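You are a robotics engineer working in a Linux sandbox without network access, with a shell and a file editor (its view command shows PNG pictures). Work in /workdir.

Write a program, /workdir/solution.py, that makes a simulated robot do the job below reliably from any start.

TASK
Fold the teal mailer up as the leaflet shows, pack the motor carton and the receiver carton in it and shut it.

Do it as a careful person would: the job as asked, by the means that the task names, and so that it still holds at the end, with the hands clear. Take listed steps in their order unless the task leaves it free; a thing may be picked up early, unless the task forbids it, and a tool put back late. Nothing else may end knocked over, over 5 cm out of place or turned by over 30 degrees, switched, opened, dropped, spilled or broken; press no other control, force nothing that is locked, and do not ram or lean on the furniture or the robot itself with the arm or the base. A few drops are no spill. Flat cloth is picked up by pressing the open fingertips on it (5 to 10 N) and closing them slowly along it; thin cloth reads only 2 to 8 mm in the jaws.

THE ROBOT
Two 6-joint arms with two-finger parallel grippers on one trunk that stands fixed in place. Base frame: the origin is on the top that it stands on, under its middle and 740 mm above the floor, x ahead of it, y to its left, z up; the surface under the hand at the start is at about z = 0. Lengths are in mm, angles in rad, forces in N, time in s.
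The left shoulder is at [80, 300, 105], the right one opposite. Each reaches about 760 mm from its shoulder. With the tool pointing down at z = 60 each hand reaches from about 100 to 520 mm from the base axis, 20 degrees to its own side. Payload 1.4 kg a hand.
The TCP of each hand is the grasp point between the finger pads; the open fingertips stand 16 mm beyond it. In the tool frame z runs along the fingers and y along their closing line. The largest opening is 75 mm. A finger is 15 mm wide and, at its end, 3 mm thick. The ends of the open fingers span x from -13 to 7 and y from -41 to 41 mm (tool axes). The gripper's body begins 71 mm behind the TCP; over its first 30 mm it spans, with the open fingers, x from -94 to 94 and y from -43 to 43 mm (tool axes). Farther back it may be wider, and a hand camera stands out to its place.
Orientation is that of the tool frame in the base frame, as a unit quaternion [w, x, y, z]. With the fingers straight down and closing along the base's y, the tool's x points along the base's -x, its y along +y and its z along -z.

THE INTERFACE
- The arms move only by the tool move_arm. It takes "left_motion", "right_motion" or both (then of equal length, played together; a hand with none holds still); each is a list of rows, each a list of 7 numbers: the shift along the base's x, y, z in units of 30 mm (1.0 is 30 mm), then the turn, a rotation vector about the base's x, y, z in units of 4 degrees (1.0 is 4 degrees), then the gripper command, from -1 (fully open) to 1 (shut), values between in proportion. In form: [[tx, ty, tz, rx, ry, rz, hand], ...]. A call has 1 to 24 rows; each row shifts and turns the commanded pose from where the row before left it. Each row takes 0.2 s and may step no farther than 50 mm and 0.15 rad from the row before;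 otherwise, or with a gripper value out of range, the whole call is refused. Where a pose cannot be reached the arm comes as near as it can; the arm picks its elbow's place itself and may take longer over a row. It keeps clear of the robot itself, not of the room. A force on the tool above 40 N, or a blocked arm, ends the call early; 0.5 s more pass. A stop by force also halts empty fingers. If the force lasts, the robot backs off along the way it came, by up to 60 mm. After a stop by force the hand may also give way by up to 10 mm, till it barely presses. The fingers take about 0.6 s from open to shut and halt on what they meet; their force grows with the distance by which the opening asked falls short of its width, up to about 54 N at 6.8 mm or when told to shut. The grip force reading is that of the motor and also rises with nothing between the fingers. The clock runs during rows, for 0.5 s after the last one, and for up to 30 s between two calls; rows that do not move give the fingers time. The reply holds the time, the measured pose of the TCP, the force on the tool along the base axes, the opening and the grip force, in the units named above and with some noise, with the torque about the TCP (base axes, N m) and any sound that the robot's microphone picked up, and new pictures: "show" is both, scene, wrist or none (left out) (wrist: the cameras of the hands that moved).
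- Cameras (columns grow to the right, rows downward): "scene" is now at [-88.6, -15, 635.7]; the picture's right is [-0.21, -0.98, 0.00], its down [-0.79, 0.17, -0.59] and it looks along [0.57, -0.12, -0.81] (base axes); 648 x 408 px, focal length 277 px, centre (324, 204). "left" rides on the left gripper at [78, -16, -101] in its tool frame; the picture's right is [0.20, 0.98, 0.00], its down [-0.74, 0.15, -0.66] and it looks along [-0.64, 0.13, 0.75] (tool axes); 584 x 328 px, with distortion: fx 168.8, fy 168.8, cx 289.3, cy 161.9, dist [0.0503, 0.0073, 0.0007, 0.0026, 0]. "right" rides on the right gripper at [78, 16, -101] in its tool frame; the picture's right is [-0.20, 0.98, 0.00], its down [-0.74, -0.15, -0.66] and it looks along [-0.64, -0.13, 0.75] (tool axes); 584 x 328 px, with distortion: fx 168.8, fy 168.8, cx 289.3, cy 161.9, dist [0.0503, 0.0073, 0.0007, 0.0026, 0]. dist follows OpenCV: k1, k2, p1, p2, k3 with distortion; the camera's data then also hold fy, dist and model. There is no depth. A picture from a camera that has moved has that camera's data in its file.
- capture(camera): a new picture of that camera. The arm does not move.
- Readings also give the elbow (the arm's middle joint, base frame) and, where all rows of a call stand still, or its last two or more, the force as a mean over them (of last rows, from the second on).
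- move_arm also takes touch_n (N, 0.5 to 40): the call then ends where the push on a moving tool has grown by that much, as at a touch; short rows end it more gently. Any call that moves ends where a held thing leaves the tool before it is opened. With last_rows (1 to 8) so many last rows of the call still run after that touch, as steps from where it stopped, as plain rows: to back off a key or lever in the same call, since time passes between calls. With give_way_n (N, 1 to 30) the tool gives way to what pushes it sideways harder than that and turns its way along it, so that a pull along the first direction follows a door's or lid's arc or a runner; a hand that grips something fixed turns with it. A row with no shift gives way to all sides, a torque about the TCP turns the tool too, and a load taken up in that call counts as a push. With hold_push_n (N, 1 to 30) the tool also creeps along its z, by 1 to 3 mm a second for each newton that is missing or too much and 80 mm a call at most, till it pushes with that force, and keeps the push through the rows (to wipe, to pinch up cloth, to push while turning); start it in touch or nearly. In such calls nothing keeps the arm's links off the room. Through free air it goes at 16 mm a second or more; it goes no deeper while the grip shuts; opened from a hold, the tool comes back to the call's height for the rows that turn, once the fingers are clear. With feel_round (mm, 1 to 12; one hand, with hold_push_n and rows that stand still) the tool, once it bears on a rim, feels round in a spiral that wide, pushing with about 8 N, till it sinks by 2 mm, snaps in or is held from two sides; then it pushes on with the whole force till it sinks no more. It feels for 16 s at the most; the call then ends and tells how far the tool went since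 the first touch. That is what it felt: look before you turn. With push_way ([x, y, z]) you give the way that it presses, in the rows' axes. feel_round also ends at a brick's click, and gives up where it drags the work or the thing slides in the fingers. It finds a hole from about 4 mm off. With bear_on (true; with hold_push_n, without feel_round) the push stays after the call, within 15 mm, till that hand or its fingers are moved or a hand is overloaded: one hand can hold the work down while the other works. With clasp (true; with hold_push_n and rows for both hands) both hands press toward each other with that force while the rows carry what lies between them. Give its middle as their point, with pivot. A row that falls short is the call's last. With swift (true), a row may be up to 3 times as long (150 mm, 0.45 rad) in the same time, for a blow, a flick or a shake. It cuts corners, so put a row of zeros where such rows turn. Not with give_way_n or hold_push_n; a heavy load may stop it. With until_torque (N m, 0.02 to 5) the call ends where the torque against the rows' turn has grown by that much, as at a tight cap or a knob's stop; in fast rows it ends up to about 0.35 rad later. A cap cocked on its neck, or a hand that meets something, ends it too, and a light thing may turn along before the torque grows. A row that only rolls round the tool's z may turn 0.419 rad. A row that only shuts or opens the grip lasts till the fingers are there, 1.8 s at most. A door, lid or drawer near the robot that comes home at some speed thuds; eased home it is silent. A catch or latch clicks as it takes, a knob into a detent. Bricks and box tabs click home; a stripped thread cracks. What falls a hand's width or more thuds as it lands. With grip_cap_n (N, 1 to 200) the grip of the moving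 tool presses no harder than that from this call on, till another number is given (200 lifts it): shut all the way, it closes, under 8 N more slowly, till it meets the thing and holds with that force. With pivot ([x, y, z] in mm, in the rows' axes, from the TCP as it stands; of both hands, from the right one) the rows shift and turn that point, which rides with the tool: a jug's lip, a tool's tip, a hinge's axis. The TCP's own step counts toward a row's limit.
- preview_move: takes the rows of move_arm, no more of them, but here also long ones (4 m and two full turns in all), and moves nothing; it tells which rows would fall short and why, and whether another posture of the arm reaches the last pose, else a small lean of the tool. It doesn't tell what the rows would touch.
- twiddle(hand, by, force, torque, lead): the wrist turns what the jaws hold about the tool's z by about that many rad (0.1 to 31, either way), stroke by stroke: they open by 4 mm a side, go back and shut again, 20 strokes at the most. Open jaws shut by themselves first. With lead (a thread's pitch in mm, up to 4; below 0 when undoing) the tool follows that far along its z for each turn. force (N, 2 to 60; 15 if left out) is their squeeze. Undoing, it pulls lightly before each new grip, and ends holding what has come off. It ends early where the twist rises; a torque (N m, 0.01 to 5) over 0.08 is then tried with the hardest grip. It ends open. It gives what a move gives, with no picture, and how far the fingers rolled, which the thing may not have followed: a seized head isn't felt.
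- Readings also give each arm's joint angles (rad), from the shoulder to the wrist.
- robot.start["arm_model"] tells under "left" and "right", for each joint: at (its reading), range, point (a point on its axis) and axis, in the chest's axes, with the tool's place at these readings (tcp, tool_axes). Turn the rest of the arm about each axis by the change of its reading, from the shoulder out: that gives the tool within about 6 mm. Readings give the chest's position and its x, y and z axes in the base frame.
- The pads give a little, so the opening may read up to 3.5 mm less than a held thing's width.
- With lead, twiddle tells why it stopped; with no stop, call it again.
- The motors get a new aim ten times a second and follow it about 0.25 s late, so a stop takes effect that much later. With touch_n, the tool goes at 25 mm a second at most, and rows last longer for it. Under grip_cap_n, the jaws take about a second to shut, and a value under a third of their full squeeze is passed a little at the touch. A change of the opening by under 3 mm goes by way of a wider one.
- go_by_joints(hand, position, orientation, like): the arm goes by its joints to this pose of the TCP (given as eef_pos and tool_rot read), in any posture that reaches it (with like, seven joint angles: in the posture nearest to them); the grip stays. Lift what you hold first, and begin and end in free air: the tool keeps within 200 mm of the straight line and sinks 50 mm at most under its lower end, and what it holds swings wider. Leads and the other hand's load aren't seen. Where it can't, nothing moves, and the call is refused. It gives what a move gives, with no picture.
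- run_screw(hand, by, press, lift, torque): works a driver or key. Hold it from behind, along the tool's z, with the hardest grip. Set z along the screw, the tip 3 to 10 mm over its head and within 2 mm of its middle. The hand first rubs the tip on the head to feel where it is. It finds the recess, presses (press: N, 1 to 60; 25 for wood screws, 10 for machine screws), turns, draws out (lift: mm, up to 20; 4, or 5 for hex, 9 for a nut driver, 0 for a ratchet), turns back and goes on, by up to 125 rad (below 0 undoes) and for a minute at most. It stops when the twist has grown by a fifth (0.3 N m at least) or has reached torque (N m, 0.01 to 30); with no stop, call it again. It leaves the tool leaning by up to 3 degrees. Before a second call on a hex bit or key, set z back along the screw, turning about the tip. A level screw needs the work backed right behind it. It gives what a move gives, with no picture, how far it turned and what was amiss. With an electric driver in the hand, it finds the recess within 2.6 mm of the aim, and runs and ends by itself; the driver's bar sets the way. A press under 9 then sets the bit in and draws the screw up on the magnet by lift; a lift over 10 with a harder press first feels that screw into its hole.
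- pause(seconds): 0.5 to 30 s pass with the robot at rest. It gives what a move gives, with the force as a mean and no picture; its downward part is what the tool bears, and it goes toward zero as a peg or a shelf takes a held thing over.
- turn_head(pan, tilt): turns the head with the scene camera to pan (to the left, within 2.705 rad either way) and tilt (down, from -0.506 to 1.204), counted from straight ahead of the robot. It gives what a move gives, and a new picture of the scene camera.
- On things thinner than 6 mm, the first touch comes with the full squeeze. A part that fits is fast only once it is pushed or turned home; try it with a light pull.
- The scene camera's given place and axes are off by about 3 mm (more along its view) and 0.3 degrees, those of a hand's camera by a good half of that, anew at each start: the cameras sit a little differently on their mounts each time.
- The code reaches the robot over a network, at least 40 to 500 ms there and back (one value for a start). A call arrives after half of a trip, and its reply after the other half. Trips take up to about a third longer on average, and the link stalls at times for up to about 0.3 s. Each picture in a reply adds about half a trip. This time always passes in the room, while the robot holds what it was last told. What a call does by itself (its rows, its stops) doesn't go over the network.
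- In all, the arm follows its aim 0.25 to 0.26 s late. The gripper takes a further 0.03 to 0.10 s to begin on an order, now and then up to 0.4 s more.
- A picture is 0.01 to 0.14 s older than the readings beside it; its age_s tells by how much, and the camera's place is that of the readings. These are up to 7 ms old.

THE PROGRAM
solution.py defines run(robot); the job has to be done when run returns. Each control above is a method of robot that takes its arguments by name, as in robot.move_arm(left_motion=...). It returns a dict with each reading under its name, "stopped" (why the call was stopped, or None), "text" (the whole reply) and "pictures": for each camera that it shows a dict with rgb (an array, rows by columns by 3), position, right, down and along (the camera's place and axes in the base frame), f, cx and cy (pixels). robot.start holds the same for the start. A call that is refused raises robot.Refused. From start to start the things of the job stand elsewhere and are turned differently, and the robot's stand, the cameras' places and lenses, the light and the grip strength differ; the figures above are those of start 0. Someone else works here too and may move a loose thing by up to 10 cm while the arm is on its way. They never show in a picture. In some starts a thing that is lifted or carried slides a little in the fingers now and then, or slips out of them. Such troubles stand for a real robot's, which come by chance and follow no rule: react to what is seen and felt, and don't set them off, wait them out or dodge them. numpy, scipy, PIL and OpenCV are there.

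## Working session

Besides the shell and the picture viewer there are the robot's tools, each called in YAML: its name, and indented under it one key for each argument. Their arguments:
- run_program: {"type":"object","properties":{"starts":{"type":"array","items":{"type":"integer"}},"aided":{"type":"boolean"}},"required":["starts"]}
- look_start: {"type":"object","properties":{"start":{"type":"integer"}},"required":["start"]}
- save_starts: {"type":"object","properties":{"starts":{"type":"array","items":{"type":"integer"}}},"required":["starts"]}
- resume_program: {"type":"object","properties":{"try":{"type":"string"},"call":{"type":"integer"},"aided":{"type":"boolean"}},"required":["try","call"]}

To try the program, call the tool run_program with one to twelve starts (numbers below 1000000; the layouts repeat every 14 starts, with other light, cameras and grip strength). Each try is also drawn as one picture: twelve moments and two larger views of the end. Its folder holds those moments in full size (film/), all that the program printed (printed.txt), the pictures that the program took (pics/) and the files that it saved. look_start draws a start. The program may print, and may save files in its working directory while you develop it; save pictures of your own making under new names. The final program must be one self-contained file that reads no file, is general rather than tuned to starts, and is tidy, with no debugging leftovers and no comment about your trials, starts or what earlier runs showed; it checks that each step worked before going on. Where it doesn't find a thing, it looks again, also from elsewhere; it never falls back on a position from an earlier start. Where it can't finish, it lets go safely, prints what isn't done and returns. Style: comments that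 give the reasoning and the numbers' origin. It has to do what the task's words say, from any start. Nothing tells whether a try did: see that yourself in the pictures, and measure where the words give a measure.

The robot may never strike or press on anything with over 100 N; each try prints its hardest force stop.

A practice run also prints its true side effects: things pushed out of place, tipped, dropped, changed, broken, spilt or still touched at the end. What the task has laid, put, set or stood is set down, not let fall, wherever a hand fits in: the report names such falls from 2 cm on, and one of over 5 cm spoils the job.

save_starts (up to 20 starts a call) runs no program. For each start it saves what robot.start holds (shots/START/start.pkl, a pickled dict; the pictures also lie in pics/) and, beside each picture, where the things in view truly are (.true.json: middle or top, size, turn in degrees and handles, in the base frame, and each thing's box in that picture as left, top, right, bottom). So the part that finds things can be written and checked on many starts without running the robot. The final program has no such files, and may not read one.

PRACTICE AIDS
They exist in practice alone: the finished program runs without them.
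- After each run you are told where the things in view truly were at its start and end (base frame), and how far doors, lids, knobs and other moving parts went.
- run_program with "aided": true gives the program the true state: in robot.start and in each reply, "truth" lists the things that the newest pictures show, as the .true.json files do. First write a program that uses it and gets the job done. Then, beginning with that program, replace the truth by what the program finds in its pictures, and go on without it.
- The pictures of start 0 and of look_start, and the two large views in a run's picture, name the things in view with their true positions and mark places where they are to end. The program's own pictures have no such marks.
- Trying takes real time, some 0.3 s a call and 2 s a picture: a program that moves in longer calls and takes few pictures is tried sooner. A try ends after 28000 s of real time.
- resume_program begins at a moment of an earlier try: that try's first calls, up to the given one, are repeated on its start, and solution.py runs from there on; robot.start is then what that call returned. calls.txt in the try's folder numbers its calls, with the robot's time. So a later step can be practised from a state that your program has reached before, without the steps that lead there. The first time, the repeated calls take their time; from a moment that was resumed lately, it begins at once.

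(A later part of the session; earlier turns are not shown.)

```bash
cd /workdir; cat src/f_fold.py
```

```text
# --------------------------------------------------------------------------- folding

# A crease springs back to about 0.6 of the angle that it was bent to, so each is bent far past the
# angle at which it is to stay. That takes 100 to 200 N mm, from which the forces below follow with
# their levers. The mailer's places keep its base on a bench that ends at x = 300, and are turned so
# that the working hand stays within its joints' limits.
QUARTER = (245, -40, 90)        # the front wall points at the right hand
STATION = {"left": (256, -44, -16), "right": (254, -18, 12)}      # for work on that side
WING_STATION = {"left": (248, -35, 8), "right": (245, -18, -10)}
LID_STATION = (241, -11, 0)
# At the side walls the hand works just ahead of the middle, leaning so that its wide side clears the lid.
SIDE_U, SIDE_PITCH = -3, 30


def arc(r, angle, off=0):
    """Distance from the base's middle and height of a point r along the front or back wall, raised
    by the angle, and `off` to its outside."""
    return fold((49 + r, 0, CARD / 2 - off), back=angle)[[0, 2]]


def leaning(cam, toward, angle):
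    """Tool axes for a hand whose top leans by the angle toward a bearing."""
    return turn_deg([-sind(toward), cosd(toward), 0], angle) @ attitude(cam)


def side_on(tilt):
    """Tool axes for a hand that comes at the flat lid from the side, with a finger on either face,
    and points toward the hinge by the tilt."""
    z, x = np.array([-sind(tilt), -cosd(tilt), 0]), np.array([-cosd(tilt), sind(tilt), 0])
    return np.column_stack([x, np.cross(z, x), z])


def moved(way, shift):
    return Way(way.tip + shift, way.R, way.width, (0, 0, 0))


class Folder(Packer):
    def is_at(self, place, distance=15, angle=8):
        off = self.eyes.place() - place
        return np.hypot(*off[:2]) < distance and abs(wrap(off[2])) < angle

    def press(self, h, f, spot, pose, force, height=70):
        """Holds the card down on the bench with the shut fingertips."""
        at = lambda z, force=0: f.way((*spot, z), pose, 0, (0, 0, -force))
        self.hands.go({h: [at(height), at(14)]}, step=25)
        self.hands.go({h: [at(4), at(4, force)]}, step=6, rest=1)

    def release(self, h, height=70):
        self.hands.go({h: [Way(force=(0, 0, 0)), Way(self.hands.goal[h].tip * [1, 1, 0] + height * UP)]}, step=20)

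    def stroke(self, goal):
        """Both hands press on the flat blank, 184 mm apart, and turn and shift it toward the goal.
        It follows about four fifths of their turn."""
        H, f, off = self.hands, self.frame("left"), goal - self.eyes.place()
        shift, wanted = np.r_[off[:2], 0] / max(1, abs(wrap(off[2])) / 45), np.clip(wrap(off[2]) / 0.8, -70, 70)

        def spot(h, k):
            bearing = 90 * SIGN[h] + spin * (k - 0.5)
            return f.point((10, 0, 0)) + k * shift + [ahead + 92 * cosd(bearing), 92 * sind(bearing), 0]

        def at(h, k, z, force=0, pull=0):
            way = Frame(spot(h, k), h).way((0, 0, z), (cam[h], 16, 0), 0, (0, 0, -force))
            way.force += pull * unit(spot(h, k + 0.01) - spot(h, k) + [1e-9, 0, 0])
            return way

        def on_card(h):
            u, v, _ = f.local(spot(h, 0))
            return abs(u) < 98 and abs(v) < 108 or 0 < u < 240 and abs(v) < 60

        # Near the post and the arms' columns the hands press further forward and turn it less.
        options = []
        for spin in (wanted, wanted / 2, 0):
            for ahead in (0, 25, 50, 75):
                rooms = {h: [] for h in HANDS}
                for bearing in (180, 160, 200):
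                    cam = dict.fromkeys(HANDS, bearing)
                    for h in HANDS:
                        rooms[h].append((min(45, self.room(h, [at(h, k, 4) for k in (0, 1)])), -abs(bearing - 180), bearing))
                if all(map(on_card, HANDS)):
                    options.append((min(max(rooms[h])[0] for h in HANDS) + 0.2 * abs(spin) - 0.02 * ahead,
                                    spin, ahead, [max(rooms[h])[2] for h in HANDS]))
        _, spin, ahead, bearings = max(options)
        cam = dict(zip(HANDS, bearings))
        H.go({h: [moved(at(h, 0, 45), [35, 0, 0]), at(h, 0, 25)] for h in HANDS})
        H.go({h: [at(h, 0, 8), at(h, 0, 4, 7)] for h in HANDS}, step=12, rest=1)
        H.go({h: [at(h, k, 4, 7, 3.5) for k in np.linspace(0, 1, 7)[1:]] for h in HANDS}, step=6, rest=1)
        H.go({h: [at(h, 1, 4), at(h, 1, 30)] for h in HANDS}, step=15, rest=1)
        self.look({"yaw": self.eyes["yaw"] + 0.8 * spin}, ())

    def flick(self):
        """No finger gets under a panel that lies flat. A fingertip pushes on the front wall's cut
        edge with 14 N, so that it does not slip, and lifts it with the 3 N that the crease takes."""
        H, f, edge = self.hands, self.frame("right", -90), 109.5
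        at = lambda v, z, force=(0, 0, 0): f.way((20, v + 1, z), (180, 0, 0), 0, force)

        def lifted(a):
            lift = 3.1 * min(1, a / 18)
            return at(*arc(60.5, a, 1.5), (0, -14 * cosd(a) - lift * sind(a), -14 * sind(a) + lift * cosd(a)))

        H.go({"right": [at(edge + 14, 60), at(edge + 12, 8)]}, step=25)
        H.go({"right": [at(edge + 10, 0, (0, 0, -4)), at(edge, 0, (0, -2, -4)), at(edge, 0, (0, -14, -4))]}, step=4, rest=1)
        H.go({"right": [lifted(a) for a in np.linspace(0, 34, 7)]}, step=3)
        H.go({"right": [lifted(20), at(*arc(60.5, 17, 1.5), (0, -3, 0)), at(edge + 15, 25)]}, step=10)
        H.go({"right": f.way((22, 135, 30), (180, 55, 0), 0)}, step=20, rest=1)
        self.look(hands=["right"])

    def front_wall(self, attempt):
        """The left hand holds the base down; the right one gets under the wall and lays it over."""
        H = self.hands
        self.until("turning the blank", lambda: self.is_at(QUARTER), lambda n: self.stroke(QUARTER), 8)
        self.park()
        self.look()
        self.press("left", self.frame("left", -90), (0, 20), (180, 25, 0), 27)
        self.until("lifting the front wall's edge", lambda: self.eyes["front"] > 6, lambda n: self.flick())
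        f = self.frame("right", -90)

        def at(a, off=3, force=0):
            v, z = arc(48, a, off)
            return f.way((22, v, max(z, 3.5)), (180, np.interp(a, [30, 100, 160], [55, 45, 25]), 0), 0,
                         force * np.array([0, -sind(a), cosd(a)]))

        low = lambda v, z, force: f.way((22, v, z), (180, 55, 0), 0, force)
        H.go({"right": [low(125, 25, (0, 0, 0)), low(120, 3.5, (0, 0, -1))]}, step=12, rest=1)
        H.go({"right": low(97, 3.5, (0, -3, -1))}, step=5, rest=1)
        H.go({"right": [at(a, force=3) for a in np.linspace(10, 120, 15)]}, step=10, rest=1)
        H.go({"right": [at(a, force=4.5) for a in np.linspace(125, 165, 8)]}, step=5, rest=2)
        H.go({"right": [at(a) for a in np.linspace(165, 60, 8)] + [moved(at(60, 20), 50 * UP)]}, step=20)
        self.release("left")
        self.park()
        self.look({"front": 83})

    def swing(self, attempt):
        """Takes the blank by its upright front wall and turns it to HOME."""
        H, start, (u, z) = self.hands, self.eyes.place(), arc(35, self.eyes["front"])
        at = lambda place, up, width: Frame(place, "left").way((-u if width else -49, 25, z + up), (90, 0, 10), width)
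        off = np.r_[(HOME - start)[:2], wrap(HOME[2] - start[2])]
        H.go({"left": [at(start, 60, 40), at(start, 0, 40)]}, step=20)
        H.go({"left": at(start, 0, 0)}, step=3, rest=3)
        H.go({"left": [at(start + k * off, 0, 0) for k in np.linspace(0, 1, 8)]}, step=15, rest=1)
        H.go({"left": Way(width=40)}, rest=3)
        H.go({"left": at(HOME, 60, 40)})
        self.park()
        self.look(zip(("x", "y", "yaw"), HOME))

    def back_wall(self, attempt):
        """The lid overhangs the bench, so the right hand gets under it and lifts it with the back
        wall. The left hand holds the base, and moves out to the side wall before the lid gets to it."""
        H, start = self.hands, self.eyes["back"] - 15
        self.until("turning the blank round", lambda: self.is_at(HOME, 20), self.swing)
        f, g = self.frame("right"), self.frame("left")

        def under_lid(a):
            u, z = arc(173, a, np.interp(a, [0, 60, 90, 130], [30, 20, 8, 3]))
            pose = (180, np.interp(a, [0, 20, 90, 150], [64, 68, 55, 30]), np.interp(a, [80, 120], [0, -10]))
            return f.way((u, np.interp(a, [60, 90], [35, 42]), z), pose, 0)

        def on_wall(a, force=0, off=3):
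            (u, z), push = arc(52, a, off), 165 if force > 5 else a
            return f.way((u, 20, z), (180, np.interp(a, [120, 130, 146], [35, 32, 15]), -5), 0,
                         force * np.array([-sind(push), 0, cosd(push)]))

        if start < 15:
            start = 32
            self.press("left", g, (-8, 55), (90, 0, 33), 18, 90)
            H.go({"right": [f.way((222, 130, 60), (180, 64, 5), 0), f.way((222, 105, -25), (180, 64, 0), 0),
                            f.way((222, 35, -38), (180, 64, 0), 0)]}, step=25)
            H.go({"right": [under_lid(a) for a in np.linspace(0, 76, 10)]}, step=25, rest=1)
            H.go({"right": [under_lid(a) for a in np.linspace(76, start, 6)]}, step=25)
            self.release("left", 40)
        else:
            H.go({"right": [moved(under_lid(start), f.axes @ [0, out, 0]) for out in (130, 0)]}, step=25)
        H.go({"left": g.way((0, 137, 50), (180, 28, 0), 0)})
        self.press("left", g, (0, 137), (180, 28, 0), 20, 40)
        H.go({"right": [under_lid(a) for a in np.linspace(start, 130, 13)]}, step=25, rest=1)
        # The last of the way is pressed on the wall itself, or the lid's crease would give instead.
        # The ears bear on the side walls by then, and their creases yield by a degree or two a second.
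        H.go({"right": [on_wall(130, 2, 6), on_wall(138, 4)]}, step=15, rest=1)
        H.go({"right": [on_wall(143, 10), on_wall(147, 18)]}, step=6, rest=1)
        for force in range(19, 27):
            u, _, z = f.local(H.tip("right"))
            if np.degrees(np.arctan2(z - CARD / 2, u - 49)) > 151.5 + 4 * attempt:
                break
            H.go({"right": on_wall(149, force)}, rest=2)
        H.go({"right": [on_wall(a) for a in np.linspace(146, 85, 6)]
              + [on_wall(85, 0, 15), moved(on_wall(85, 0, 15), f.axes @ [20, 145, 20])]}, step=20)
        self.release("left")
        self.park()
        self.look({"back": 85, "left back ear": -20, "right back ear": -20})

    def on_front(self, f, a, width, up=0, force=0):
        """A hand that comes from its side and has the front wall, at the angle a, between its fingers."""
        return f.way(fold((-88, 54, CARD / 2), front=a) + [-0.2 * up, 0, up], (90, max(a - 90, -14), 27 - up / 8), width, (0, 0, -force))

    def to_front(self, f, a):
        """The open hand's way down to that grip. It passes a bent tuck flap by leaning away from it."""
        lean, out = (76, 25) if self.eyes["tuck"] > 30 else (a, 0)
        above, low = (Way(self.on_front(f, a, 36, up).tip, self.on_front(f, lean, 36, up).R, 36) for up in (60, 0))
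        return [moved(above, f.axes @ [0, out, 0]), above, low, self.on_front(f, a, 36)]

    def hold_front(self, h, place):
        """Takes the mailer by its front wall, moves it to a place and holds it down there. A hand
        that holds it already keeps it where it is."""
        if self.holding and self.holding[0] == h:
            return
        self.let_go()
        H, f, a = self.hands, self.frame(h), self.eyes["front"]
        H.go({h: self.to_front(f, a)[:2]}, step=25)
        H.go({h: self.to_front(f, a)[2:]}, step=12)
        H.go({h: [self.on_front(f, a, width) for width in (14, 10.5, 7, 0)]}, rest=1)
        if not 1 < H.width(h) < 8:
            raise Setback("the front wall is not in the grip")
        self.carry(h, place)

    def carry(self, h, place):
        """Slides the held mailer to a place, so slowly that cartons in it stay where they are."""
        f = Frame(place, h)
        self.hands.go({h: [self.on_front(f, 90, 0), self.on_front(f, 90, 0, force=10)]}, step=3, rest=1)
        self.holding = h, f, 90
        self.look({**dict(zip(("x", "y", "yaw"), place)), "front": 90})
        if not self.is_at(place, 20, 10):
            raise Setback("the mailer has not come along")

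    def let_go(self):
        """Ends the hold on the front wall, if there is one, and sees where the mailer has stayed."""
        if self.holding:
            (h, f, a), self.holding = self.holding, None
            self.hands.go({h: [Way(force=(0, 0, 0)), Way(width=7), Way(width=36), *self.to_front(f, a)[::-1]]}, step=18)
            self.park(h)
            self.look()

    def back_ear(self, h):
        """Two sweeps of the fingertip: one from behind the wall, and one from the side that takes
        the ear nearly flat onto the wall."""
        self.hold_front(OTHER[h], STATION[h])
        H, f, back = self.hands, self.frame(h), min(self.eyes["back"], 86)

        def at(a, R, force=0):
            # The push on the ear also turns the wall: forward at first, then backward.
            angles = dict(back_ear=a, back=back + force * np.interp(a, [0, 90, 150], [3, 0, -8]))
            return f.way(fold((71, 113.7, -4), **angles), R, 0, spin(**angles) @ [0, 0, force])

        R = leaning(195, 104, 56)
        H.go({h: [moved(at(-20, R), f.axes @ shift) for shift in ([20, 55, 40], [28, 25, 15], [28, 0, 0])]}, step=25)
        H.go({h: [at(a, R, 1.7 * (a > -10)) for a in np.linspace(-20, 118, 9)]}, step=10, rest=2)
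        H.go({h: [at(a, R) for a in (95, 70, 45)] + [moved(at(35, R), f.axes @ [0, 60, 30])]}, step=14, rest=1)
        R = leaning(80, 116, 48)
        H.go({h: [moved(at(18, R), f.axes @ shift) for shift in ([-20, 75, 35], [-8, 28, 8], [0, 0, 0])]}, step=20, rest=1)
        H.go({h: [at(a, R, 1.7 * (a > 45)) for a in np.linspace(28, 172, 13)]}, step=12, rest=1)
        H.go({h: [at(a, R) for a in np.linspace(157, 80, 5)] + [moved(at(80, R), f.axes @ [-10, 45, 15])]}, step=20, rest=1)
        self.look({f"{h} back ear": 90})

    def front_ear(self, h):
        """One sweep of the fingertip from the side, which takes the ear nearly flat onto the wall."""
        self.hold_front(OTHER[h], STATION[h])
        H, f = self.hands, self.frame(h)

        def at(a, force=0):
            angles = dict(front_ear=a, front=self.eyes["front"])
            return f.way(fold((-82, 112.7, -4), **angles), leaning(92, 84, 46), 0, spin(**angles) @ [0, 0, force])

        H.go({h: [moved(at(0), f.axes @ [0, 45, 10]), moved(at(-50), f.axes @ [-5, 30, 10]), at(-50)]}, step=25)
        H.go({h: [at(a, 1.7 * (a > 0)) for a in np.linspace(-35, 158, 15)]}, step=12, rest=1)
        # Only from behind the wall does an ear that still stands out show against the bench.
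        H.go({h: [at(a) for a in np.linspace(143, 70, 6)]
              + [moved(at(70), f.axes @ shift) for shift in ([0, 60, 30], [80, 85, 40])]}, step=20, rest=1)
        self.look({f"{h} front ear": 90})
< truncated lines 269-300 >
...14)}, step=12, rest=1)
        H.go({h: [raised(a, 1) for a in np.linspace(14, 94, 9)]}, step=18, rest=1)

    def raise_sprung_side(self, h):
        """A side that has sprung open is taken between the open fingers, the lower one under it."""
        H, f, start = self.hands, self.frame(h), min(self.eyes[f"{h} outer"], 85) - 10

        def at(a, out=0):
            return f.way(fold((SIDE_U, 138, -2), outer=a) + [0, out, 0], (180, 55, SIDE_PITCH), OPEN, finger=(0, 1, -1))

        H.go({h: [at(start, 75), at(start)]}, step=20)
        H.go({h: [at(a) for a in np.linspace(start, 92, 6)]}, step=12, rest=1)

    def side_wall(self, h):
        """Raises the outer wall, rolls the inner one over the ears and presses its tabs home."""
        self.hold_front(OTHER[h], STATION[h])
        H, again = self.hands, h in self.rolled
        if self.eyes["back"] < 83 and self.eyes[f"{h} outer"] < 70:
            self.right_back_wall(h)
        self.raise_sprung_side(h) if again else self.raise_side(h)
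        self.look({f"{h} outer": 90}, ())
        if self.eyes[f"{h} outer"] < 70:
            raise Setback(f"the {h} outer wall has not come up")
        f, clicks = self.frame(h), H.clicks

        def rolled(a, width=None, load=1):
            """One finger turns the inner wall by a, while the other backs the outer wall. The first
            slides away from the creases as it goes: under that pull the narrow top folds first."""
            inner, r = max(a - 90, min(a / 2, 7)), np.interp(a, [5, 60, 120, 155], [24, 30, 41, 48])
            tip = fold((SIDE_U, 151 + r, -0.5), inner=inner, top=a - inner, outer=90)
            roll = np.interp(a, [30, 45, 70, 90, 120, 150, 170], [60, 56, 42, 33, 20, 7, 3])
            if width is None:
                width = min(OPEN, (85.5 - tip[1]) / cosd(roll)) if a > 45 else OPEN
            force = load * spin(top=a, outer=90) @ [0, 1.5, 120 / (r + 7)]
            return f.way(tip, (180, roll, SIDE_PITCH), width, np.minimum(force, 0), finger=(0, -1, 1))

        if not again:
            H.go({h: [rolled(5, width, 0) for width in np.linspace(0, OPEN, 11)]}, step=12)
            H.go({h: [rolled(a) for a in (15, 30, 45)]}, step=6, rest=1)
        self.rolled.add(h)
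        # The halts give the top's crease time to take its set.
        for angles in ((60, 72), (84, 96), (108, 120), (130, 140), (150, 155)):
            H.go({h: [rolled(a) for a in angles]}, step=6, rest=1)
        self.seat(h, clicks)

    def seat(self, h, clicks):
        """The fingers pinch the double wall to its finished thickness of 10 mm, which brings the
        tabs over their slots, and slide down it, which pulls the tabs in. The slots leave about a
        millimetre of play, so several openings are tried. Tabs that stay in their slots without a
        click are pressed home from above."""
        H, f = self.hands, self.frame(h)
        at = lambda z, width, force=0: f.way((SIDE_U, 80, z), (180, 3, SIDE_PITCH), width, (0, 0, -force))
        for width, force in ((9.1, 8), (10.1, 8), (8.7, 13), (9.7, 10), (10.4, 8)):
            if H.clicks == clicks:
                H.go({h: at(21, width)}, step=3, rest=2)
                H.go({h: [at(19, width, 6), at(8, width, force)]}, step=2.5, rest=2)
                H.go({h: Way(force=(0, 0, 0))}, rest=1)
            if H.clicks == clicks:
                H.go({h: [Way(width=15), at(24, 15)]}, step=8)
        v = f.local(H.tip(h))[1]
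        H.go({h: [Way(width=30), Way(width=30), f.way((SIDE_U - 15, v + 3, 80), (180, 6, SIDE_PITCH), 30)]}, step=20, rest=1)
        shut = {f"{h} {name}": 90 for name in ("outer", "top", "inner", "front ear", "back ear")}
        for spot in (0, -20, 15):
            if H.clicks == clicks:
                self.look(shut, ())
                if self.eyes[f"{h} outer"] < 80:
                    break
                top = lambda z, force=0: self.frame(h).way((spot, 79, z), (180, 10, SIDE_PITCH), 0, (0, 0, -force))
                H.go({h: [top(80), top(80), top(66)]}, step=10)
                H.go({h: [top(62, 8), top(62, 18)]}, step=3, rest=3)
                H.go({h: [top(64), top(80)]}, step=10)
        self.park(h)
        if H.clicks > clicks:
            self.eyes.locked |= set(shut)
        self.look(shut)

    def fold_tray(self):
        """Steps 2 to 5 of the leaflet. The limits are the angles from which the next step can go on."""
        eyes = self.eyes
        self.until("folding the front wall", lambda: eyes["front"] > 70, self.front_wall)
        eyes.travel["front"] = (70, 92)
        self.until("folding the back wall", lambda: eyes["back"] > 81.5, self.back_wall)
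        self.clear_bench()
        for h in ("right", "left"):
            self.until(f"folding the {h} back ear", lambda: eyes[f"{h} back ear"] > 65, lambda n: self.back_ear(h))
            self.until(f"folding the {h} front ear", lambda: eyes[f"{h} front ear"] > 65, lambda n: self.front_ear(h))
        for h in ("left", "right"):
            self.until(f"folding the {h} side", lambda: f"{h} inner" in eyes.locked, lambda n: self.side_wall(h))
        self.bring_to(LID_STATION)

    def bring_to(self, place):
        """Leaves the tray standing free at a place."""
        def attempt(n):
            if not self.is_at(place, 5, 3):
                self.carry(self.holding[0], place) if self.holding else self.hold_front("left", place)
            self.let_go()

        # The ears in the side walls now leave the front and back walls a few degrees of play.
        self.eyes.travel.update(front=(81, 92), back=(81, 92))
        self.until("moving the tray", lambda: self.is_at(place, 18, 9) and not self.holding, attempt)

    def tuck_flap(self, attempt):
        """The left hand pinches the lid below the crease. The right one twists the flap over, and
        then presses it further with one finger."""
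        H, f, g = self.hands, self.frame("right"), self.frame("left")
        lid = dict(lid=self.eyes["lid"], back=self.eyes["back"])
        aside = lambda way, shift: moved(way, f.axes @ shift)

        def on_lid(width, out=0):
            return g.way(fold((158 + out * sind(24), 60 + out * cosd(24), CARD / 2), **lid), spin(**lid) @ side_on(24), width)

        def on_flap(a, width, out=0):
            return f.way(fold((237.5 + out * sind(55), 12 + out * cosd(55), CARD / 2), tuck=a, **lid),
                         spin(tuck=a, **lid) @ side_on(55), width)

        def over_flap(a, out=0, force=2):
            off = 1.5 + 3 * max(cosd(a), 0)
            tip = (203.5 + 44 * cosd(a) + off * sind(a) + out, 12 + out, 1.5 + 44 * sind(a) - off * cosd(a))
            push = force * np.interp(a, [48, 88], [0, 1]) * np.array([-max(cosd(a), 0), 0, -sind(a)])
            return f.way(fold(tip, **lid), spin(**lid) @ side_on(55), 60, push, finger=(-1, 0, 0))

        H.go({"left": [on_lid(55, 90), on_lid(55)]}, step=25)
        H.go({"left": on_lid(0)}, rest=2)
        start = self.eyes["tuck"]
        H.go({"right": [aside(on_flap(start, 50), shift) for shift in ([0, 150, -50], [0, 90, -10], [0, 50, 0], [0, 0, 0])]}, step=25)
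        H.go({"right": on_flap(start, 0)}, rest=2)
        H.go({"right": [on_flap(a, 0) for a in np.linspace(start, 94, 10)[1:]]}, step=20, rest=1)
        H.go({"right": [on_flap(a, 0) for a in np.linspace(94, 48, 5)[1:]] + [on_flap(48, 30)] * 2 + [on_flap(48, 30, 40)]}, step=20)
        H.go({"right": [over_flap(48, 25), over_flap(40)]}, step=20)
        H.go({"right": [over_flap(a) for a in np.linspace(48, 90, 6)]}, step=15, rest=1)
        H.go({"right": [over_flap(a) for a in np.linspace(90, 110 + 8 * attempt, 4)]}, step=8, rest=1)
        H.go({"right": [over_flap(a, force=0) for a in np.linspace(95, 55, 4)]
              + [over_flap(55, 15, 0), aside(over_flap(55, 15, 0), [0, 90, 0])]}, step=15)
        H.go({"left": [on_lid(55)] * 3 + [on_lid(55, 90)]}, step=25)
        self.park()
        self.look({"tuck": 57})

    def wing(self, h, attempt):
        """One finger turns the wing in while the other backs the lid, and both pinch it nearly flat.
        It then stays at just over 90 degrees; under 85 it would land on the side wall."""
        self.hold_front(OTHER[h], WING_STATION[h])
        H, f, start = self.hands, self.frame(h), self.eyes["back"] + 0.4 * self.eyes["lid"] - 12

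        def at(a, back=90, out=0, width=None):
            off = 1.5 + 3 * max(cosd(a), 0)
            depth, force = 40 * sind(a) - off * cosd(a), 0
            if width is None:
                width = 60 if a < 100 else min(60, depth + np.interp(a, [100, 130], [12, 1.5]))
                force = 2.4 * (back > 80)
            tip = (154, 71.4 + 40 * cosd(a) + off * sind(a) + out, 1.5 + depth + np.interp(a, [0, 30, 90, 130], [0, 8, 5, 0]))
            return f.way(fold(tip, back=back), spin(back=90) @ side_on(24), width,
                         (-force * max(cosd(a), 0), -force * sind(a), 0), finger=(-1, 0, 0))

        H.go({h: [at(0, start, 60), at(0, start)]}, step=25)
        H.go({h: [at(0, back) for back in np.linspace(start, 90, 4)] + [at(a) for a in np.linspace(0, 100, 9)]}, step=12, rest=1)
        H.go({h: [at(a) for a in np.linspace(100, 171 + 2 * attempt, 8)]}, step=8, rest=5 + 5 * attempt)
        H.go({h: [at(a, width=72) for a in np.linspace(145, 85, 4)] + [at(85, out=70, width=72)]}, step=15)
        self.park(h)
        self.look({f"{h} wing": 90})

    def lean_front(self):
        """Leans the front wall out as far as its ears allow, which leaves the tuck flap 8 mm more
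        room. The right hand presses on its side wall, or the tray would tip instead."""
        self.hold_front("left", WING_STATION["right"])
        H, f, g = self.hands, self.frame("right"), self.holding[1]
        on_side = lambda z, out=0, force=0: f.way((5, 77 + out, z), (180, 30, 15), 0, (0, 0, -force))
        H.go({"right": [on_side(85, 50), on_side(78, 9), on_side(69)]}, step=15, rest=1)
        H.go({"right": [on_side(62), on_side(62), on_side(62, 0, 8)]}, step=3, rest=1)
        H.go({"left": self.on_front(g, 79, 0, force=4)}, step=2, rest=3)
        H.go({"left": self.on_front(g, 82, 0)})
        H.go({"right": [on_side(64), on_side(78, 9), on_side(85, 50)]}, step=15)
        self.park("right")
        self.holding, self.eyes.state["front"] = ("left", g, 82), 82
        self.let_go()

    def shut(self, attempt):
        """One finger lies on the tuck flap and one behind the lid. The flap is kept bent far enough
        to pass inside the front wall while the lid comes down; then the lid is pressed home."""
        upright = self.eyes["lid"] < 15
        if upright:
            self.lean_front()
        self.eyes.travel.update(lid=(-10, 95), tuck=(30, 95))
        H, f, flap, back = self.hands, self.frame("right"), min(self.eyes["tuck"], 75), self.eyes["back"]
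        ajar = 0 if upright else self.eyes["lid"] + back - 90       # where an earlier attempt has left the lid
        # The finger lies r from the flap's crease. The flap's edge clears the front wall if it is
        # bent by 98 degrees or more, and the soft wrist loses about 10 of `bent`. The hand lags
        # behind the lid so that its body clears the flap.
        v, r, bent, lag, lift = 4, 38, 116, 20, 2
        normal = lambda a: np.array([-sind(a), 0, cosd(a)])

        def on_flap(a, lid=0, lean=0, behind=0, up=0, load=0.7):
            """The flap at a and the lid at `lid`; the hand leans forward by `lean`, and the rear
            finger stays `behind` the lid. The forces are those that the two creases take."""
            if lid < ajar:
                lid, lean = ajar, ajar - lag
            angles = dict(lid=lid, back=np.interp(a, [flap + 10, 95], [back, 91]))
            tip = fold((203.5 + r, v, -1.5 * max(cosd(a + lid - lean), 0)), tuck=a, **angles)
            R, (along, _, across) = spin(back=90 + lean), spin(**angles).T
            width = (tip - fold((150, 0, 0), **angles)) @ across / (R[:, 2] @ across)
            lever = (tip - width * R[:, 2] - fold((110, v, 0), **angles)) @ along
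            on_tuck = 160 * np.interp(a, [flap, bent], [0.15, 1]) / r
            on_lid = max(0, 170 * min(1, lid / 15) - on_tuck * (r + 93.5 * cosd(a))) / lever * (behind == 0)
            force = load * (on_lid * normal(lid + 90) + on_tuck * normal(lid + a + 90))
            return f.way(tip + (up + lift) * UP, R @ side_on(50), min(OPEN, width + behind), np.minimum(force, [0, 99, 99]),
                         finger=R[:, 2])

        # How far from the lid's hinge the rear finger lies when the front one leaves the flap.
        reach = 93.5 - r * sind(bent - 90 + lag) / cosd(lag)

        def on_lid(lid, lean, width, force=3, up=0):
            return f.way(fold((110 + reach, v, 0), lid=lid, back=91) + (up + lift) * UP, spin(back=90 + lean) @ side_on(50),
                         width, (0, 0, -force), finger=(1, 0, 1))

        if ajar < 60:
            start = on_flap(flap, behind=18, up=30, load=0)
            H.go({"right": [moved(start, f.axes @ [ajar * out / 150, out, up]) for out, up in ((150, -30), (90, 0), (0, 0))]}, step=25)
            H.go({"right": [on_flap(a, np.interp(a, [flap, 85], [0, 4]), np.interp(a, [70, 95], [0, 5 - lag]),
                                    np.interp(a, [flap, 100], [18, 12])) for a in np.linspace(flap, 94, 6)]}, step=8, rest=1)
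            H.go({"right": [on_flap(96, 5, 5 - lag, 5), on_flap(bent - 8, 7, 7 - lag)]}, step=4, rest=1)
            for a, lids, step in ((bent - 8, (10, 16, 22), 10), (bent - 8, (28, 33, 38), 10), (bent, (46, 50, 54), 8), (bent, (58, 63), 8)):
                H.go({"right": [on_flap(a, lid, lid - lag) for lid in lids]}, step=step, rest=1)
            H.go({"right": [on_lid(64, 33, 45), on_lid(64, 26, 50), on_lid(65, 20, 55), on_lid(67, 15, 60)]}, step=10, rest=1)
        else:
            H.go({"right": on_lid(67, 15, 60, 0, 30)})
        H.go({"right": [on_lid(lid, 12, 60) for lid in (72, 78, 84, 90)] + [on_lid(90, 12, 60, 10)]}, step=5, rest=2)
        # The front finger then squeezes the front wall against the flap, which holds by friction.
        H.go({"right": [on_lid(90, 12, width, 10) for width in np.linspace(56, 95.5 - reach, 8)]}, step=5, rest=2)
        H.go({"right": [on_lid(90, 12, 32, 6), on_lid(90, 12, 36, 6), on_lid(90, 12, 36, 0), on_lid(90, 12, 36, 0, 30)]}, step=6)
        H.go({"right": on_lid(90, 0, 60, 0, 100)})
        self.park()
        self.look({"lid": 90, "tuck": 90, "back": 90, "front": 90})

    def close_lid(self):
        """Steps 6 and 7 of the leaflet. The lid stays down only if its flap is inside the front wall."""
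        eyes = self.eyes
        self.bring_to(LID_STATION)
        self.until("folding the tuck flap", lambda: eyes["tuck"] > 45, self.tuck_flap)
        for h in HANDS:
            self.until(f"folding the {h} wing", lambda: eyes[f"{h} wing"] > 84, lambda n: self.wing(h, n))
        self.until("shutting the lid", lambda: eyes["lid"] + eyes["back"] > 175, self.shut)
```

View /workdir/runs/080_start2006/film.png

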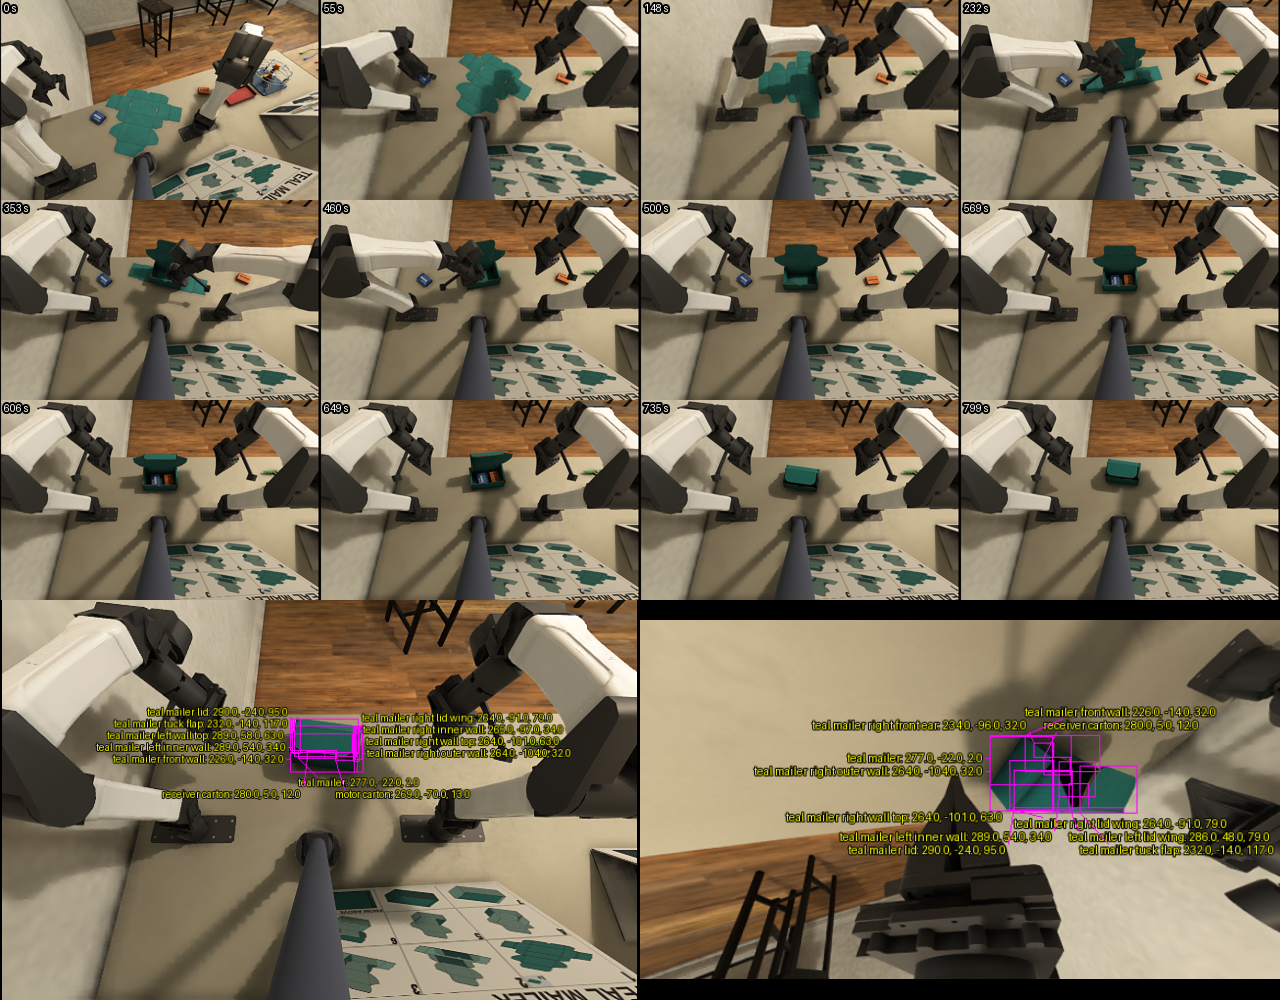

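```bash
cd /workdir; ls runs/080_start2006 runs/080_start2006/film; ls runs/080_start2006/pics | tail -30; cat runs/080_start2006/printed.txt; sed -n 266,304p src/f_fold.py; cat src/d_job.py src/g_run.py
```

```text
runs/080_start2006:
calls.txt
film
film.png
pics
printed.txt
solution.py

runs/080_start2006/film:
00_0s.png
01_55s.png
02_148s.png
03_232s.png
04_353s.png
05_460s.png
06_500s.png
07_569s.png
08_606s.png
09_649s.png
10_735s.png
11_799s.png
349_right.json
349_right.png
355_scene.json
355_scene.png
356_right.json
356_right.png
365_scene.json
365_scene.png
366_left.json
366_left.png
367_right.json
367_right.png
381_scene.json
381_scene.png
382_left.json
382_left.png
383_right.json
383_right.png
397_scene.json
397_scene.png
398_left.json
398_left.png
399_right.json
399_right.png
413_scene.json
413_scene.png
414_left.json
414_left.png
415_right.json
415_right.png
Stopped at shutting the lid. Not done: shut the mailer.
        H.go({h: [at(a) for a in np.linspace(143, 70, 6)]
              + [moved(at(70), f.axes @ shift) for shift in ([0, 60, 30], [80, 85, 40])]}, step=20, rest=1)
        self.look({f"{h} front ear": 90})
        self.park(h)

    def right_back_wall(self, h):
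        """A back wall that leans back lifts its ears into the way of the side walls. A push behind
        the lid sets it up as far as the ears allow."""
        H, f, start = self.hands, self.frame(h), self.eyes["back"]

        def at(a, out=0):
            u, z = arc(112, a, 5)
            return f.way((u, 84 + out, z), (180, 62, 6), 0)

        H.go({h: [at(start, 90), at(start - 18, 80), at(start - 18)]}, step=25)
        H.go({h: [at(a) for a in np.linspace(start - 18, 94, 5)]}, step=12, rest=1)
        H.go({h: [at(72), at(70, 80), at(90, 100)]}, step=20)
        self.park(h)
        self.look()

    def raise_side(self, h):
        """The holding hand tips the mailer by 8 degrees, which lifts this side off the bench. The
        other gets under it and raises the outer wall."""
        H, f, (o, g, upright) = self.hands, self.frame(h), self.holding
        held, tipped, edge = self.on_front(g, upright, 0), turn_deg(g.axes[:, 0], 8 * SIGN[h]), g.point((0, 83, 0))
        low = lambda v, z: f.way((SIDE_U, v, z), (180, 48, 0), 0)

        def raised(a, force=0):
            return f.way(fold((SIDE_U, 194, -4 - 17 * sind(max(42 - a, 0))), outer=a),
                         (180, np.interp(a, [15, 90], [48, 60]), np.interp(a, [10, 60], [0, SIDE_PITCH])), 0,
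                         spin(outer=a) @ [0, 0, force])

        H.go({o: Way(edge + tipped @ (held.tip - edge) + 2 * UP, tipped @ held.R, 0, (0, 0, 0)), h: low(232, 40)}, step=25)
        H.go({h: [low(228, 7), low(194, 6)]}, step=14)
        H.go({o: [held, self.on_front(g, upright, 0, force=12)], h: raised(14)}, step=12, rest=1)
        H.go({h: [raised(a, 1) for a in np.linspace(14, 94, 9)]}, step=18, rest=1)

    def raise_sprung_side(self, h):
        """A side that has sprung open is taken between the open fingers, the lower one under it."""


# --------------------------------------------------------------------------- getting about

# Places of the mailer are (x, y, yaw). At HOME the lid points away from the robot.
HOME = (235, -20, 0)
WALL = 430              # y of the room's wall beside the left arm, at its nearest
# Postures, as (tip, (cam, roll, pitch)) in a Frame. Those for the calibration pictures are like
# those of the work and differ enough to tell the joints' offsets apart.
PARKED = ((-20, 235, 110), (150, 20, 10))
SURVEY = [((260, 80, 50), (120, 50, 10)), ((190, 90, 50), (180, 60, -10)), ((270, 80, 80), (160, 60, 40)),
          ((300, 210, 140), (110, -30, 50)), ((230, 170, 80), (80, -30, 50)), ((230, 140, 50), (90, 40, 30)),
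          ((235, 90, 80), (70, -10, 20)), ((230, 210, 110), (120, -10, -10)), ((255, 100, 50), (160, 0, 30)),
          ((255, 110, 50), (230, 20, 0))]
# Fingertip places, mirrored for the right hand, from which a lost thing is looked for.
LOOKOUTS = [(215, 240), (215, 360), (390, 315), (330, 155)]


class Worker:
    """What all parts of the job share."""

    def __init__(self, robot):
        self.hands = Hands(robot)
        self.eyes = Eyes(self.hands)
        self.calibrated = False
        self.holding = None     # (hand, frame, angle) while a hand holds the front wall
        self.rolled = set()     # sides whose inner wall is no longer flat

    def until(self, what, done, attempt, tries=3):
        """Makes attempts, each told its number, until `done` says so."""
        for n in range(tries + 1):
            try:
                if done():
                    return
                if n < tries:
                    attempt(n)
            except Setback as trouble:
                print(f"{what}: {trouble}")
                self.withdraw()
                if self.calibrated:
                    self.look_round()
        raise GiveUp(what)

    def withdraw(self):
        """Lets go of whatever is held, a carton after lowering it, and backs both hands out."""
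        H, self.holding = self.hands, None
        for h in HANDS:
            if np.linalg.norm(H.tip(h) - self.parked(h).tip) < 15 and H.width(h) < 5:
                continue
            # Each move is tried even if the one before has been stopped: open, back out along the
            # fingers, rise over the walls, go to the hand's own side, park.
            moves = []
            if H.width(h) > max(35, H.goal[h].width + 3):
                moves += [lambda: self.lower(h, H.goal[h].tip * [1, 1, 0] + 6 * UP)]
            moves += [lambda: H.go({h: Way(width=min(OPEN, H.width(h) + 14), force=(0, 0, 0))}, rest=2),
                      lambda: H.go({h: Way(H.goal[h].tip - 50 * H.goal[h].R[:, 2] + [5, 0, 0])}, step=15),
                      lambda: H.go({h: Way(np.maximum(H.goal[h].tip, [190, -999, 90]))}, step=15),
                      lambda: H.go({h: Way(H.goal[h].tip + [0, SIGN[h] * max(0, 170 - SIGN[h] * H.goal[h].tip[1]), 0])}, step=20),
                      lambda: H.go({h: self.route(h, self.parked(h))}, step=25)]
            for move in moves:
                try:
                    move()
                except Setback as trouble:
                    print(f"withdrawing the {h} hand: {trouble}")

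    def lower(self, h, tip):
        """Goes down toward a place until what is held bears on something, which shows as the hand
        staying 6 mm behind. Tells whether it got there."""
        H = self.hands
        while H.goal[h].tip[2] > tip[2] + 0.1 and H.tip(h)[2] < H.goal[h].tip[2] + 6:
            H.go({h: Way(np.r_[tip[:2], max(tip[2], H.goal[h].tip[2] - 14)])}, step=7)
        H.go({h: Way(force=(0, 0, -3))}, rest=1)
        return H.tip(h)[2] < tip[2] + 6

    def frame(self, h, spin=0):
        return Frame(self.eyes.place() + [0, 0, spin], h)

    def look(self, expected=(), hands=HANDS):
        """Looks at the mailer. What the pictures cannot tell is taken to be as expected. A hand
        that holds the mailer is too near and too bent by its load to see it well."""
        self.eyes.state.update(expected)
        self.eyes.look(*[h for h in hands if not self.holding or h != self.holding[0]])

    def look_round(self):
        """Looks for the mailer, from other postures if need be."""
        for n in range(len(LOOKOUTS)):
            try:
                return self.look()
            except Setback:
                self.look_out(n)
        raise GiveUp("finding the mailer")

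    def look_out(self, n):
        """Takes the arms to one of several postures that hide and show different parts of the bench."""
        H, (x, y) = self.hands, LOOKOUTS[n % len(LOOKOUTS)]
        H.go({h: self.route(h, Frame((0, -25, 0), h).way((x, y, 125), (180, 10, 0), 0)) for h in HANDS}, rest=1)

    def parked(self, h):
        return Frame(HOME, h).way(*PARKED, 0)

    def park(self, *hands):
        self.hands.go({h: self.parked(h) for h in hands or HANDS}, rest=1)

    def room(self, h, ways):
        """The least gap (mm) that the arm leaves to the post, its own column and the room's wall on
        these way points. A degree short of a joint's limit counts as 4 mm."""
        arm, q = self.hands.arm[h], self.hands.joints(h)
        post, least = np.vstack([points for points, _ in POST.values()]), np.inf
        for way in ways:
            q, miss = arm.solve(way.tip - TIP * way.R[:, 2], way.R, q)
            parts = body(arm, q, way.width)
            gaps = [4 * np.degrees(min((q - arm.limits[:, 0]).min(), (arm.limits[:, 1] - q).min())) - 10 * miss]
            for name, (points, radius) in parts.items():
                gaps += [WALL - points[:, 1].max() - radius, cdist(points, post).min() - radius - POST["post"][1]]
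                if name not in ("column", "upper arm", "elbow", "forearm"):
                    gaps += [cdist(points, parts[own][0]).min() - radius - parts[own][1] for own in ("column", "upper arm")]
            least = min(least, *gaps)
        return least

    def route(self, h, way):
        """The straight way to a pose or else the narrowest swing on which the hand's camera passes
        the arm's foot. A wide swing goes beyond the bench's edge."""
        H, tried = self.hands, []
        enough = min(20, self.room(h, [H.goal[h]]))
        for ways in [H.line_to(h, way)] + [H.arc_to(h, way, wide) for wide in (0, 205, 225, 245)]:
            tried.append((self.room(h, ways), len(tried), ways))
            if tried[-1][0] >= enough:
                break
        return max(tried)[2]

    def calibrate(self, attempt):
        """The joint readings are off by degrees. Both hands look at the flat blank from several
        postures, and all errors are fitted to those pictures and the scene's together."""
        H, eyes, views = self.hands, self.eyes, []
        if not eyes.find_blank():
            self.look_out(attempt + 2)
            if not eyes.find_blank():
                raise Setback("the mailer is not in sight")
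        before = eyes.place()
        for place, pose in SURVEY:
            H.go({h: Frame((0, 0, 0), h).way(place, pose, 0) for h in HANDS}, rest=1, show="wrist")
            views += [View(h, H.reading["pictures"][h], H) for h in HANDS]
        self.park()
        views.append(eyes.find_blank())
        if not views[-1] or np.abs(wrap(eyes.place() - before)).max() > 2.5:
            raise Setback("the mailer has moved")
        self.calibrated = eyes.calibrate(views)

    def wake(self):
        H = self.hands
        H.go({h: self.route(h, self.parked(h)) for h in HANDS})
        H.take(H.robot.turn_head(pan=0, tilt=1.2))      # as far down as it goes: the whole bench is in view
        self.until("calibrating the arms", lambda: self.calibrated, self.calibrate)


def run(robot):
    job = Folder(robot)
    steps = [("get ready", job.wake), ("clear the bench", job.clear_bench), ("fold the tray", job.fold_tray),
             ("pack the cartons", job.pack_all), ("shut the mailer", job.close_lid)]
    for n, (_, step) in enumerate(steps):
        try:
            step()
        except (GiveUp, robot.Refused) as trouble:
            job.withdraw()
            print(f"Stopped at {trouble}. Not done: {', '.join(name for name, _ in steps[n:])}.")
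            return
    print("The mailer is folded, packed and shut.")
```

```bash
cd /workdir; ls runs/080_start2006/pics/*.png | sed 's/.*\///' | tr '\n' ' '; echo; tail -130 runs/080_start2006/calls.txt | cut -c1-170 | head -90; ls dev; cat dev/n1.py; cat dev/b.sh
```

```text
000_left.png 000_right.png 000_scene.png 002_scene.png 003_scene.png 004_left.png 004_right.png 005_left.png 005_right.png 007_left.png 007_right.png 008_left.png 008_right.png 010_left.png 010_right.png 011_left.png 011_right.png 013_left.png 013_right.png 014_left.png 014_right.png 016_left.png 016_right.png 017_left.png 017_right.png 020_scene.png 021_scene.png 022_scene.png 024_left.png 038_scene.png 047_scene.png 053_scene.png 055_scene.png 056_left.png 057_right.png 068_scene.png 069_right.png 079_scene.png 080_left.png 081_right.png 090_scene.png 091_left.png 092_right.png 117_scene.png 118_left.png 119_right.png 120_scene.png 121_scene.png 128_scene.png 129_right.png 138_scene.png 139_right.png 143_scene.png 144_right.png 148_scene.png 149_left.png 150_right.png 156_scene.png 157_left.png 166_scene.png 167_left.png 171_scene.png 172_left.png 178_scene.png 179_left.png 184_scene.png 202_scene.png 203_left.png 206_scene.png 207_left.png 208_right.png 213_scene.png 214_right.png 219_scene.png 233_scene.png 234_right.png 236_scene.png 237_right.png 240_scene.png 241_left.png 242_right.png 243_scene.png 244_scene.png 246_right.png 258_scene.png 259_scene.png 262_right.png 267_scene.png 280_scene.png 281_left.png 282_right.png 283_scene.png 284_scene.png 285_scene.png 287_left.png 292_scene.png 305_scene.png 306_left.png 307_right.png 308_scene.png 322_scene.png 323_left.png 324_right.png 329_scene.png 330_left.png 337_scene.png 338_left.png 341_scene.png 342_left.png 343_right.png 348_scene.png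 349_right.png 355_scene.png 356_right.png 365_scene.png 366_left.png 367_right.png 381_scene.png 382_left.png 383_right.png 397_scene.png 398_left.png 399_right.png 413_scene.png 414_left.png 415_right.png 
255 538.2 s capture
256 542.6 s move_arm
257 542.9 s capture
258 544.8 s move_arm
259 546.5 s move_arm
260 547.7 s move_arm
261 550.3 s move_arm
262 550.5 s capture
263 553.7 s move_arm
264 555.1 s move_arm
265 556.4 s move_arm
266 557.6 s move_arm
267 558.7 s move_arm
268 559.9 s move_arm
269 561.0 s move_arm
270 562.2 s move_arm
271 563.3 s move_arm
272 565.3 s move_arm
273 566.6 s move_arm
274 568.8 s move_arm
275 569.0 s capture
276 569.4 s capture
277 569.8 s capture
278 570.7 s capture
279 574.8 s move_arm
280 576.6 s move_arm
281 580.8 s move_arm
282 582.3 s move_arm
283 586.9 s move_arm
284 590.3 s move_arm
285 593.0 s move_arm
286 595.2 s move_arm
287 597.0 s move_arm
288 600.1 s move_arm
289 602.7 s move_arm
290 606.1 s move_arm
291 606.3 s capture
292 606.7 s capture
293 607.1 s capture
294 611.1 s move_arm
295 613.6 s move_arm
296 616.5 s move_arm
297 620.9 s move_arm
298 621.1 s capture
299 621.5 s capture
300 625.6 s move_arm
301 629.5 s move_arm
302 632.2 s move_arm
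303 633.8 s move_arm
304 636.7 s move_arm
305 639.9 s move_arm
306 640.1 s capture
307 640.5 s capture
308 645.5 s move_arm
309 648.8 s move_arm
310 649.1 s capture
311 649.4 s capture
312 649.8 s capture
313 653.5 s move_arm
314 656.1 s move_arm
315 658.0 s move_arm
316 662.2 s move_arm
317 662.4 s capture
318 662.8 s capture
319 666.9 s move_arm
320 670.9 s move_arm
321 674.2 s move_arm
322 677.2 s move_arm
323 680.4 s move_arm
324 680.6 s capture
325 681.0 s capture
326 684.9 s move_arm
327 687.0 s move_arm
328 690.0 s move_arm
329 690.9 s move_arm
330 693.1 s move_arm
331 695.5 s move_arm
332 698.8 s move_arm
333 702.2 s move_arm
334 702.4 s capture
335 702.8 s capture
336 703.1 s capture
337 708.1 s move_arm
338 711.7 s move_arm
339 713.6 s move_arm
340 715.2 s move_arm
341 716.7 s move_arm
342 718.5 s move_arm
343 719.8 s move_arm
344 722.0 s move_arm
b.sh
base.py
c1.py
c2.py
c3.py
clr.py
col.py
devkit.py
dry.py
e1.py
e2.py
e3.py
e4.py
fake.py
flat.py
g1.py
g2.py
g3.py
j1.py
kin.py
kit.py
l.sh
lay.py
lg.sh
m1.py
m2.py
m3.py
mk.sh
mont.py
n1.py
n2.py
n3.py
n4.py
n5.py
n6.py
n7.py
n8.py
n9.py
ops.py
q1.py
rect.py
rs.py
sim.py
sub.py
t.py
t1.py
tr.py
tw.py
v.sh
v1.py
v10.py
v11.py
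v12.py
v13.py
v14.py
v15.py
v16.py
v2.py
v3.py
v4.py
v5.py
v6.py
v7.py
v8.py
v9.py
v9h.py
vkit.py
w1.py
x1.py
def run(robot):
    J=begin(robot,Folder); PEEK.update(('lean_front','shut')); steps(J)
#!/bin/bash
cd /workdir/dev; cat ../src/[a-g]_*.py kit.py "$@" > /workdir/solution.py; python3 -m py_compile /workdir/solution.py; date
```

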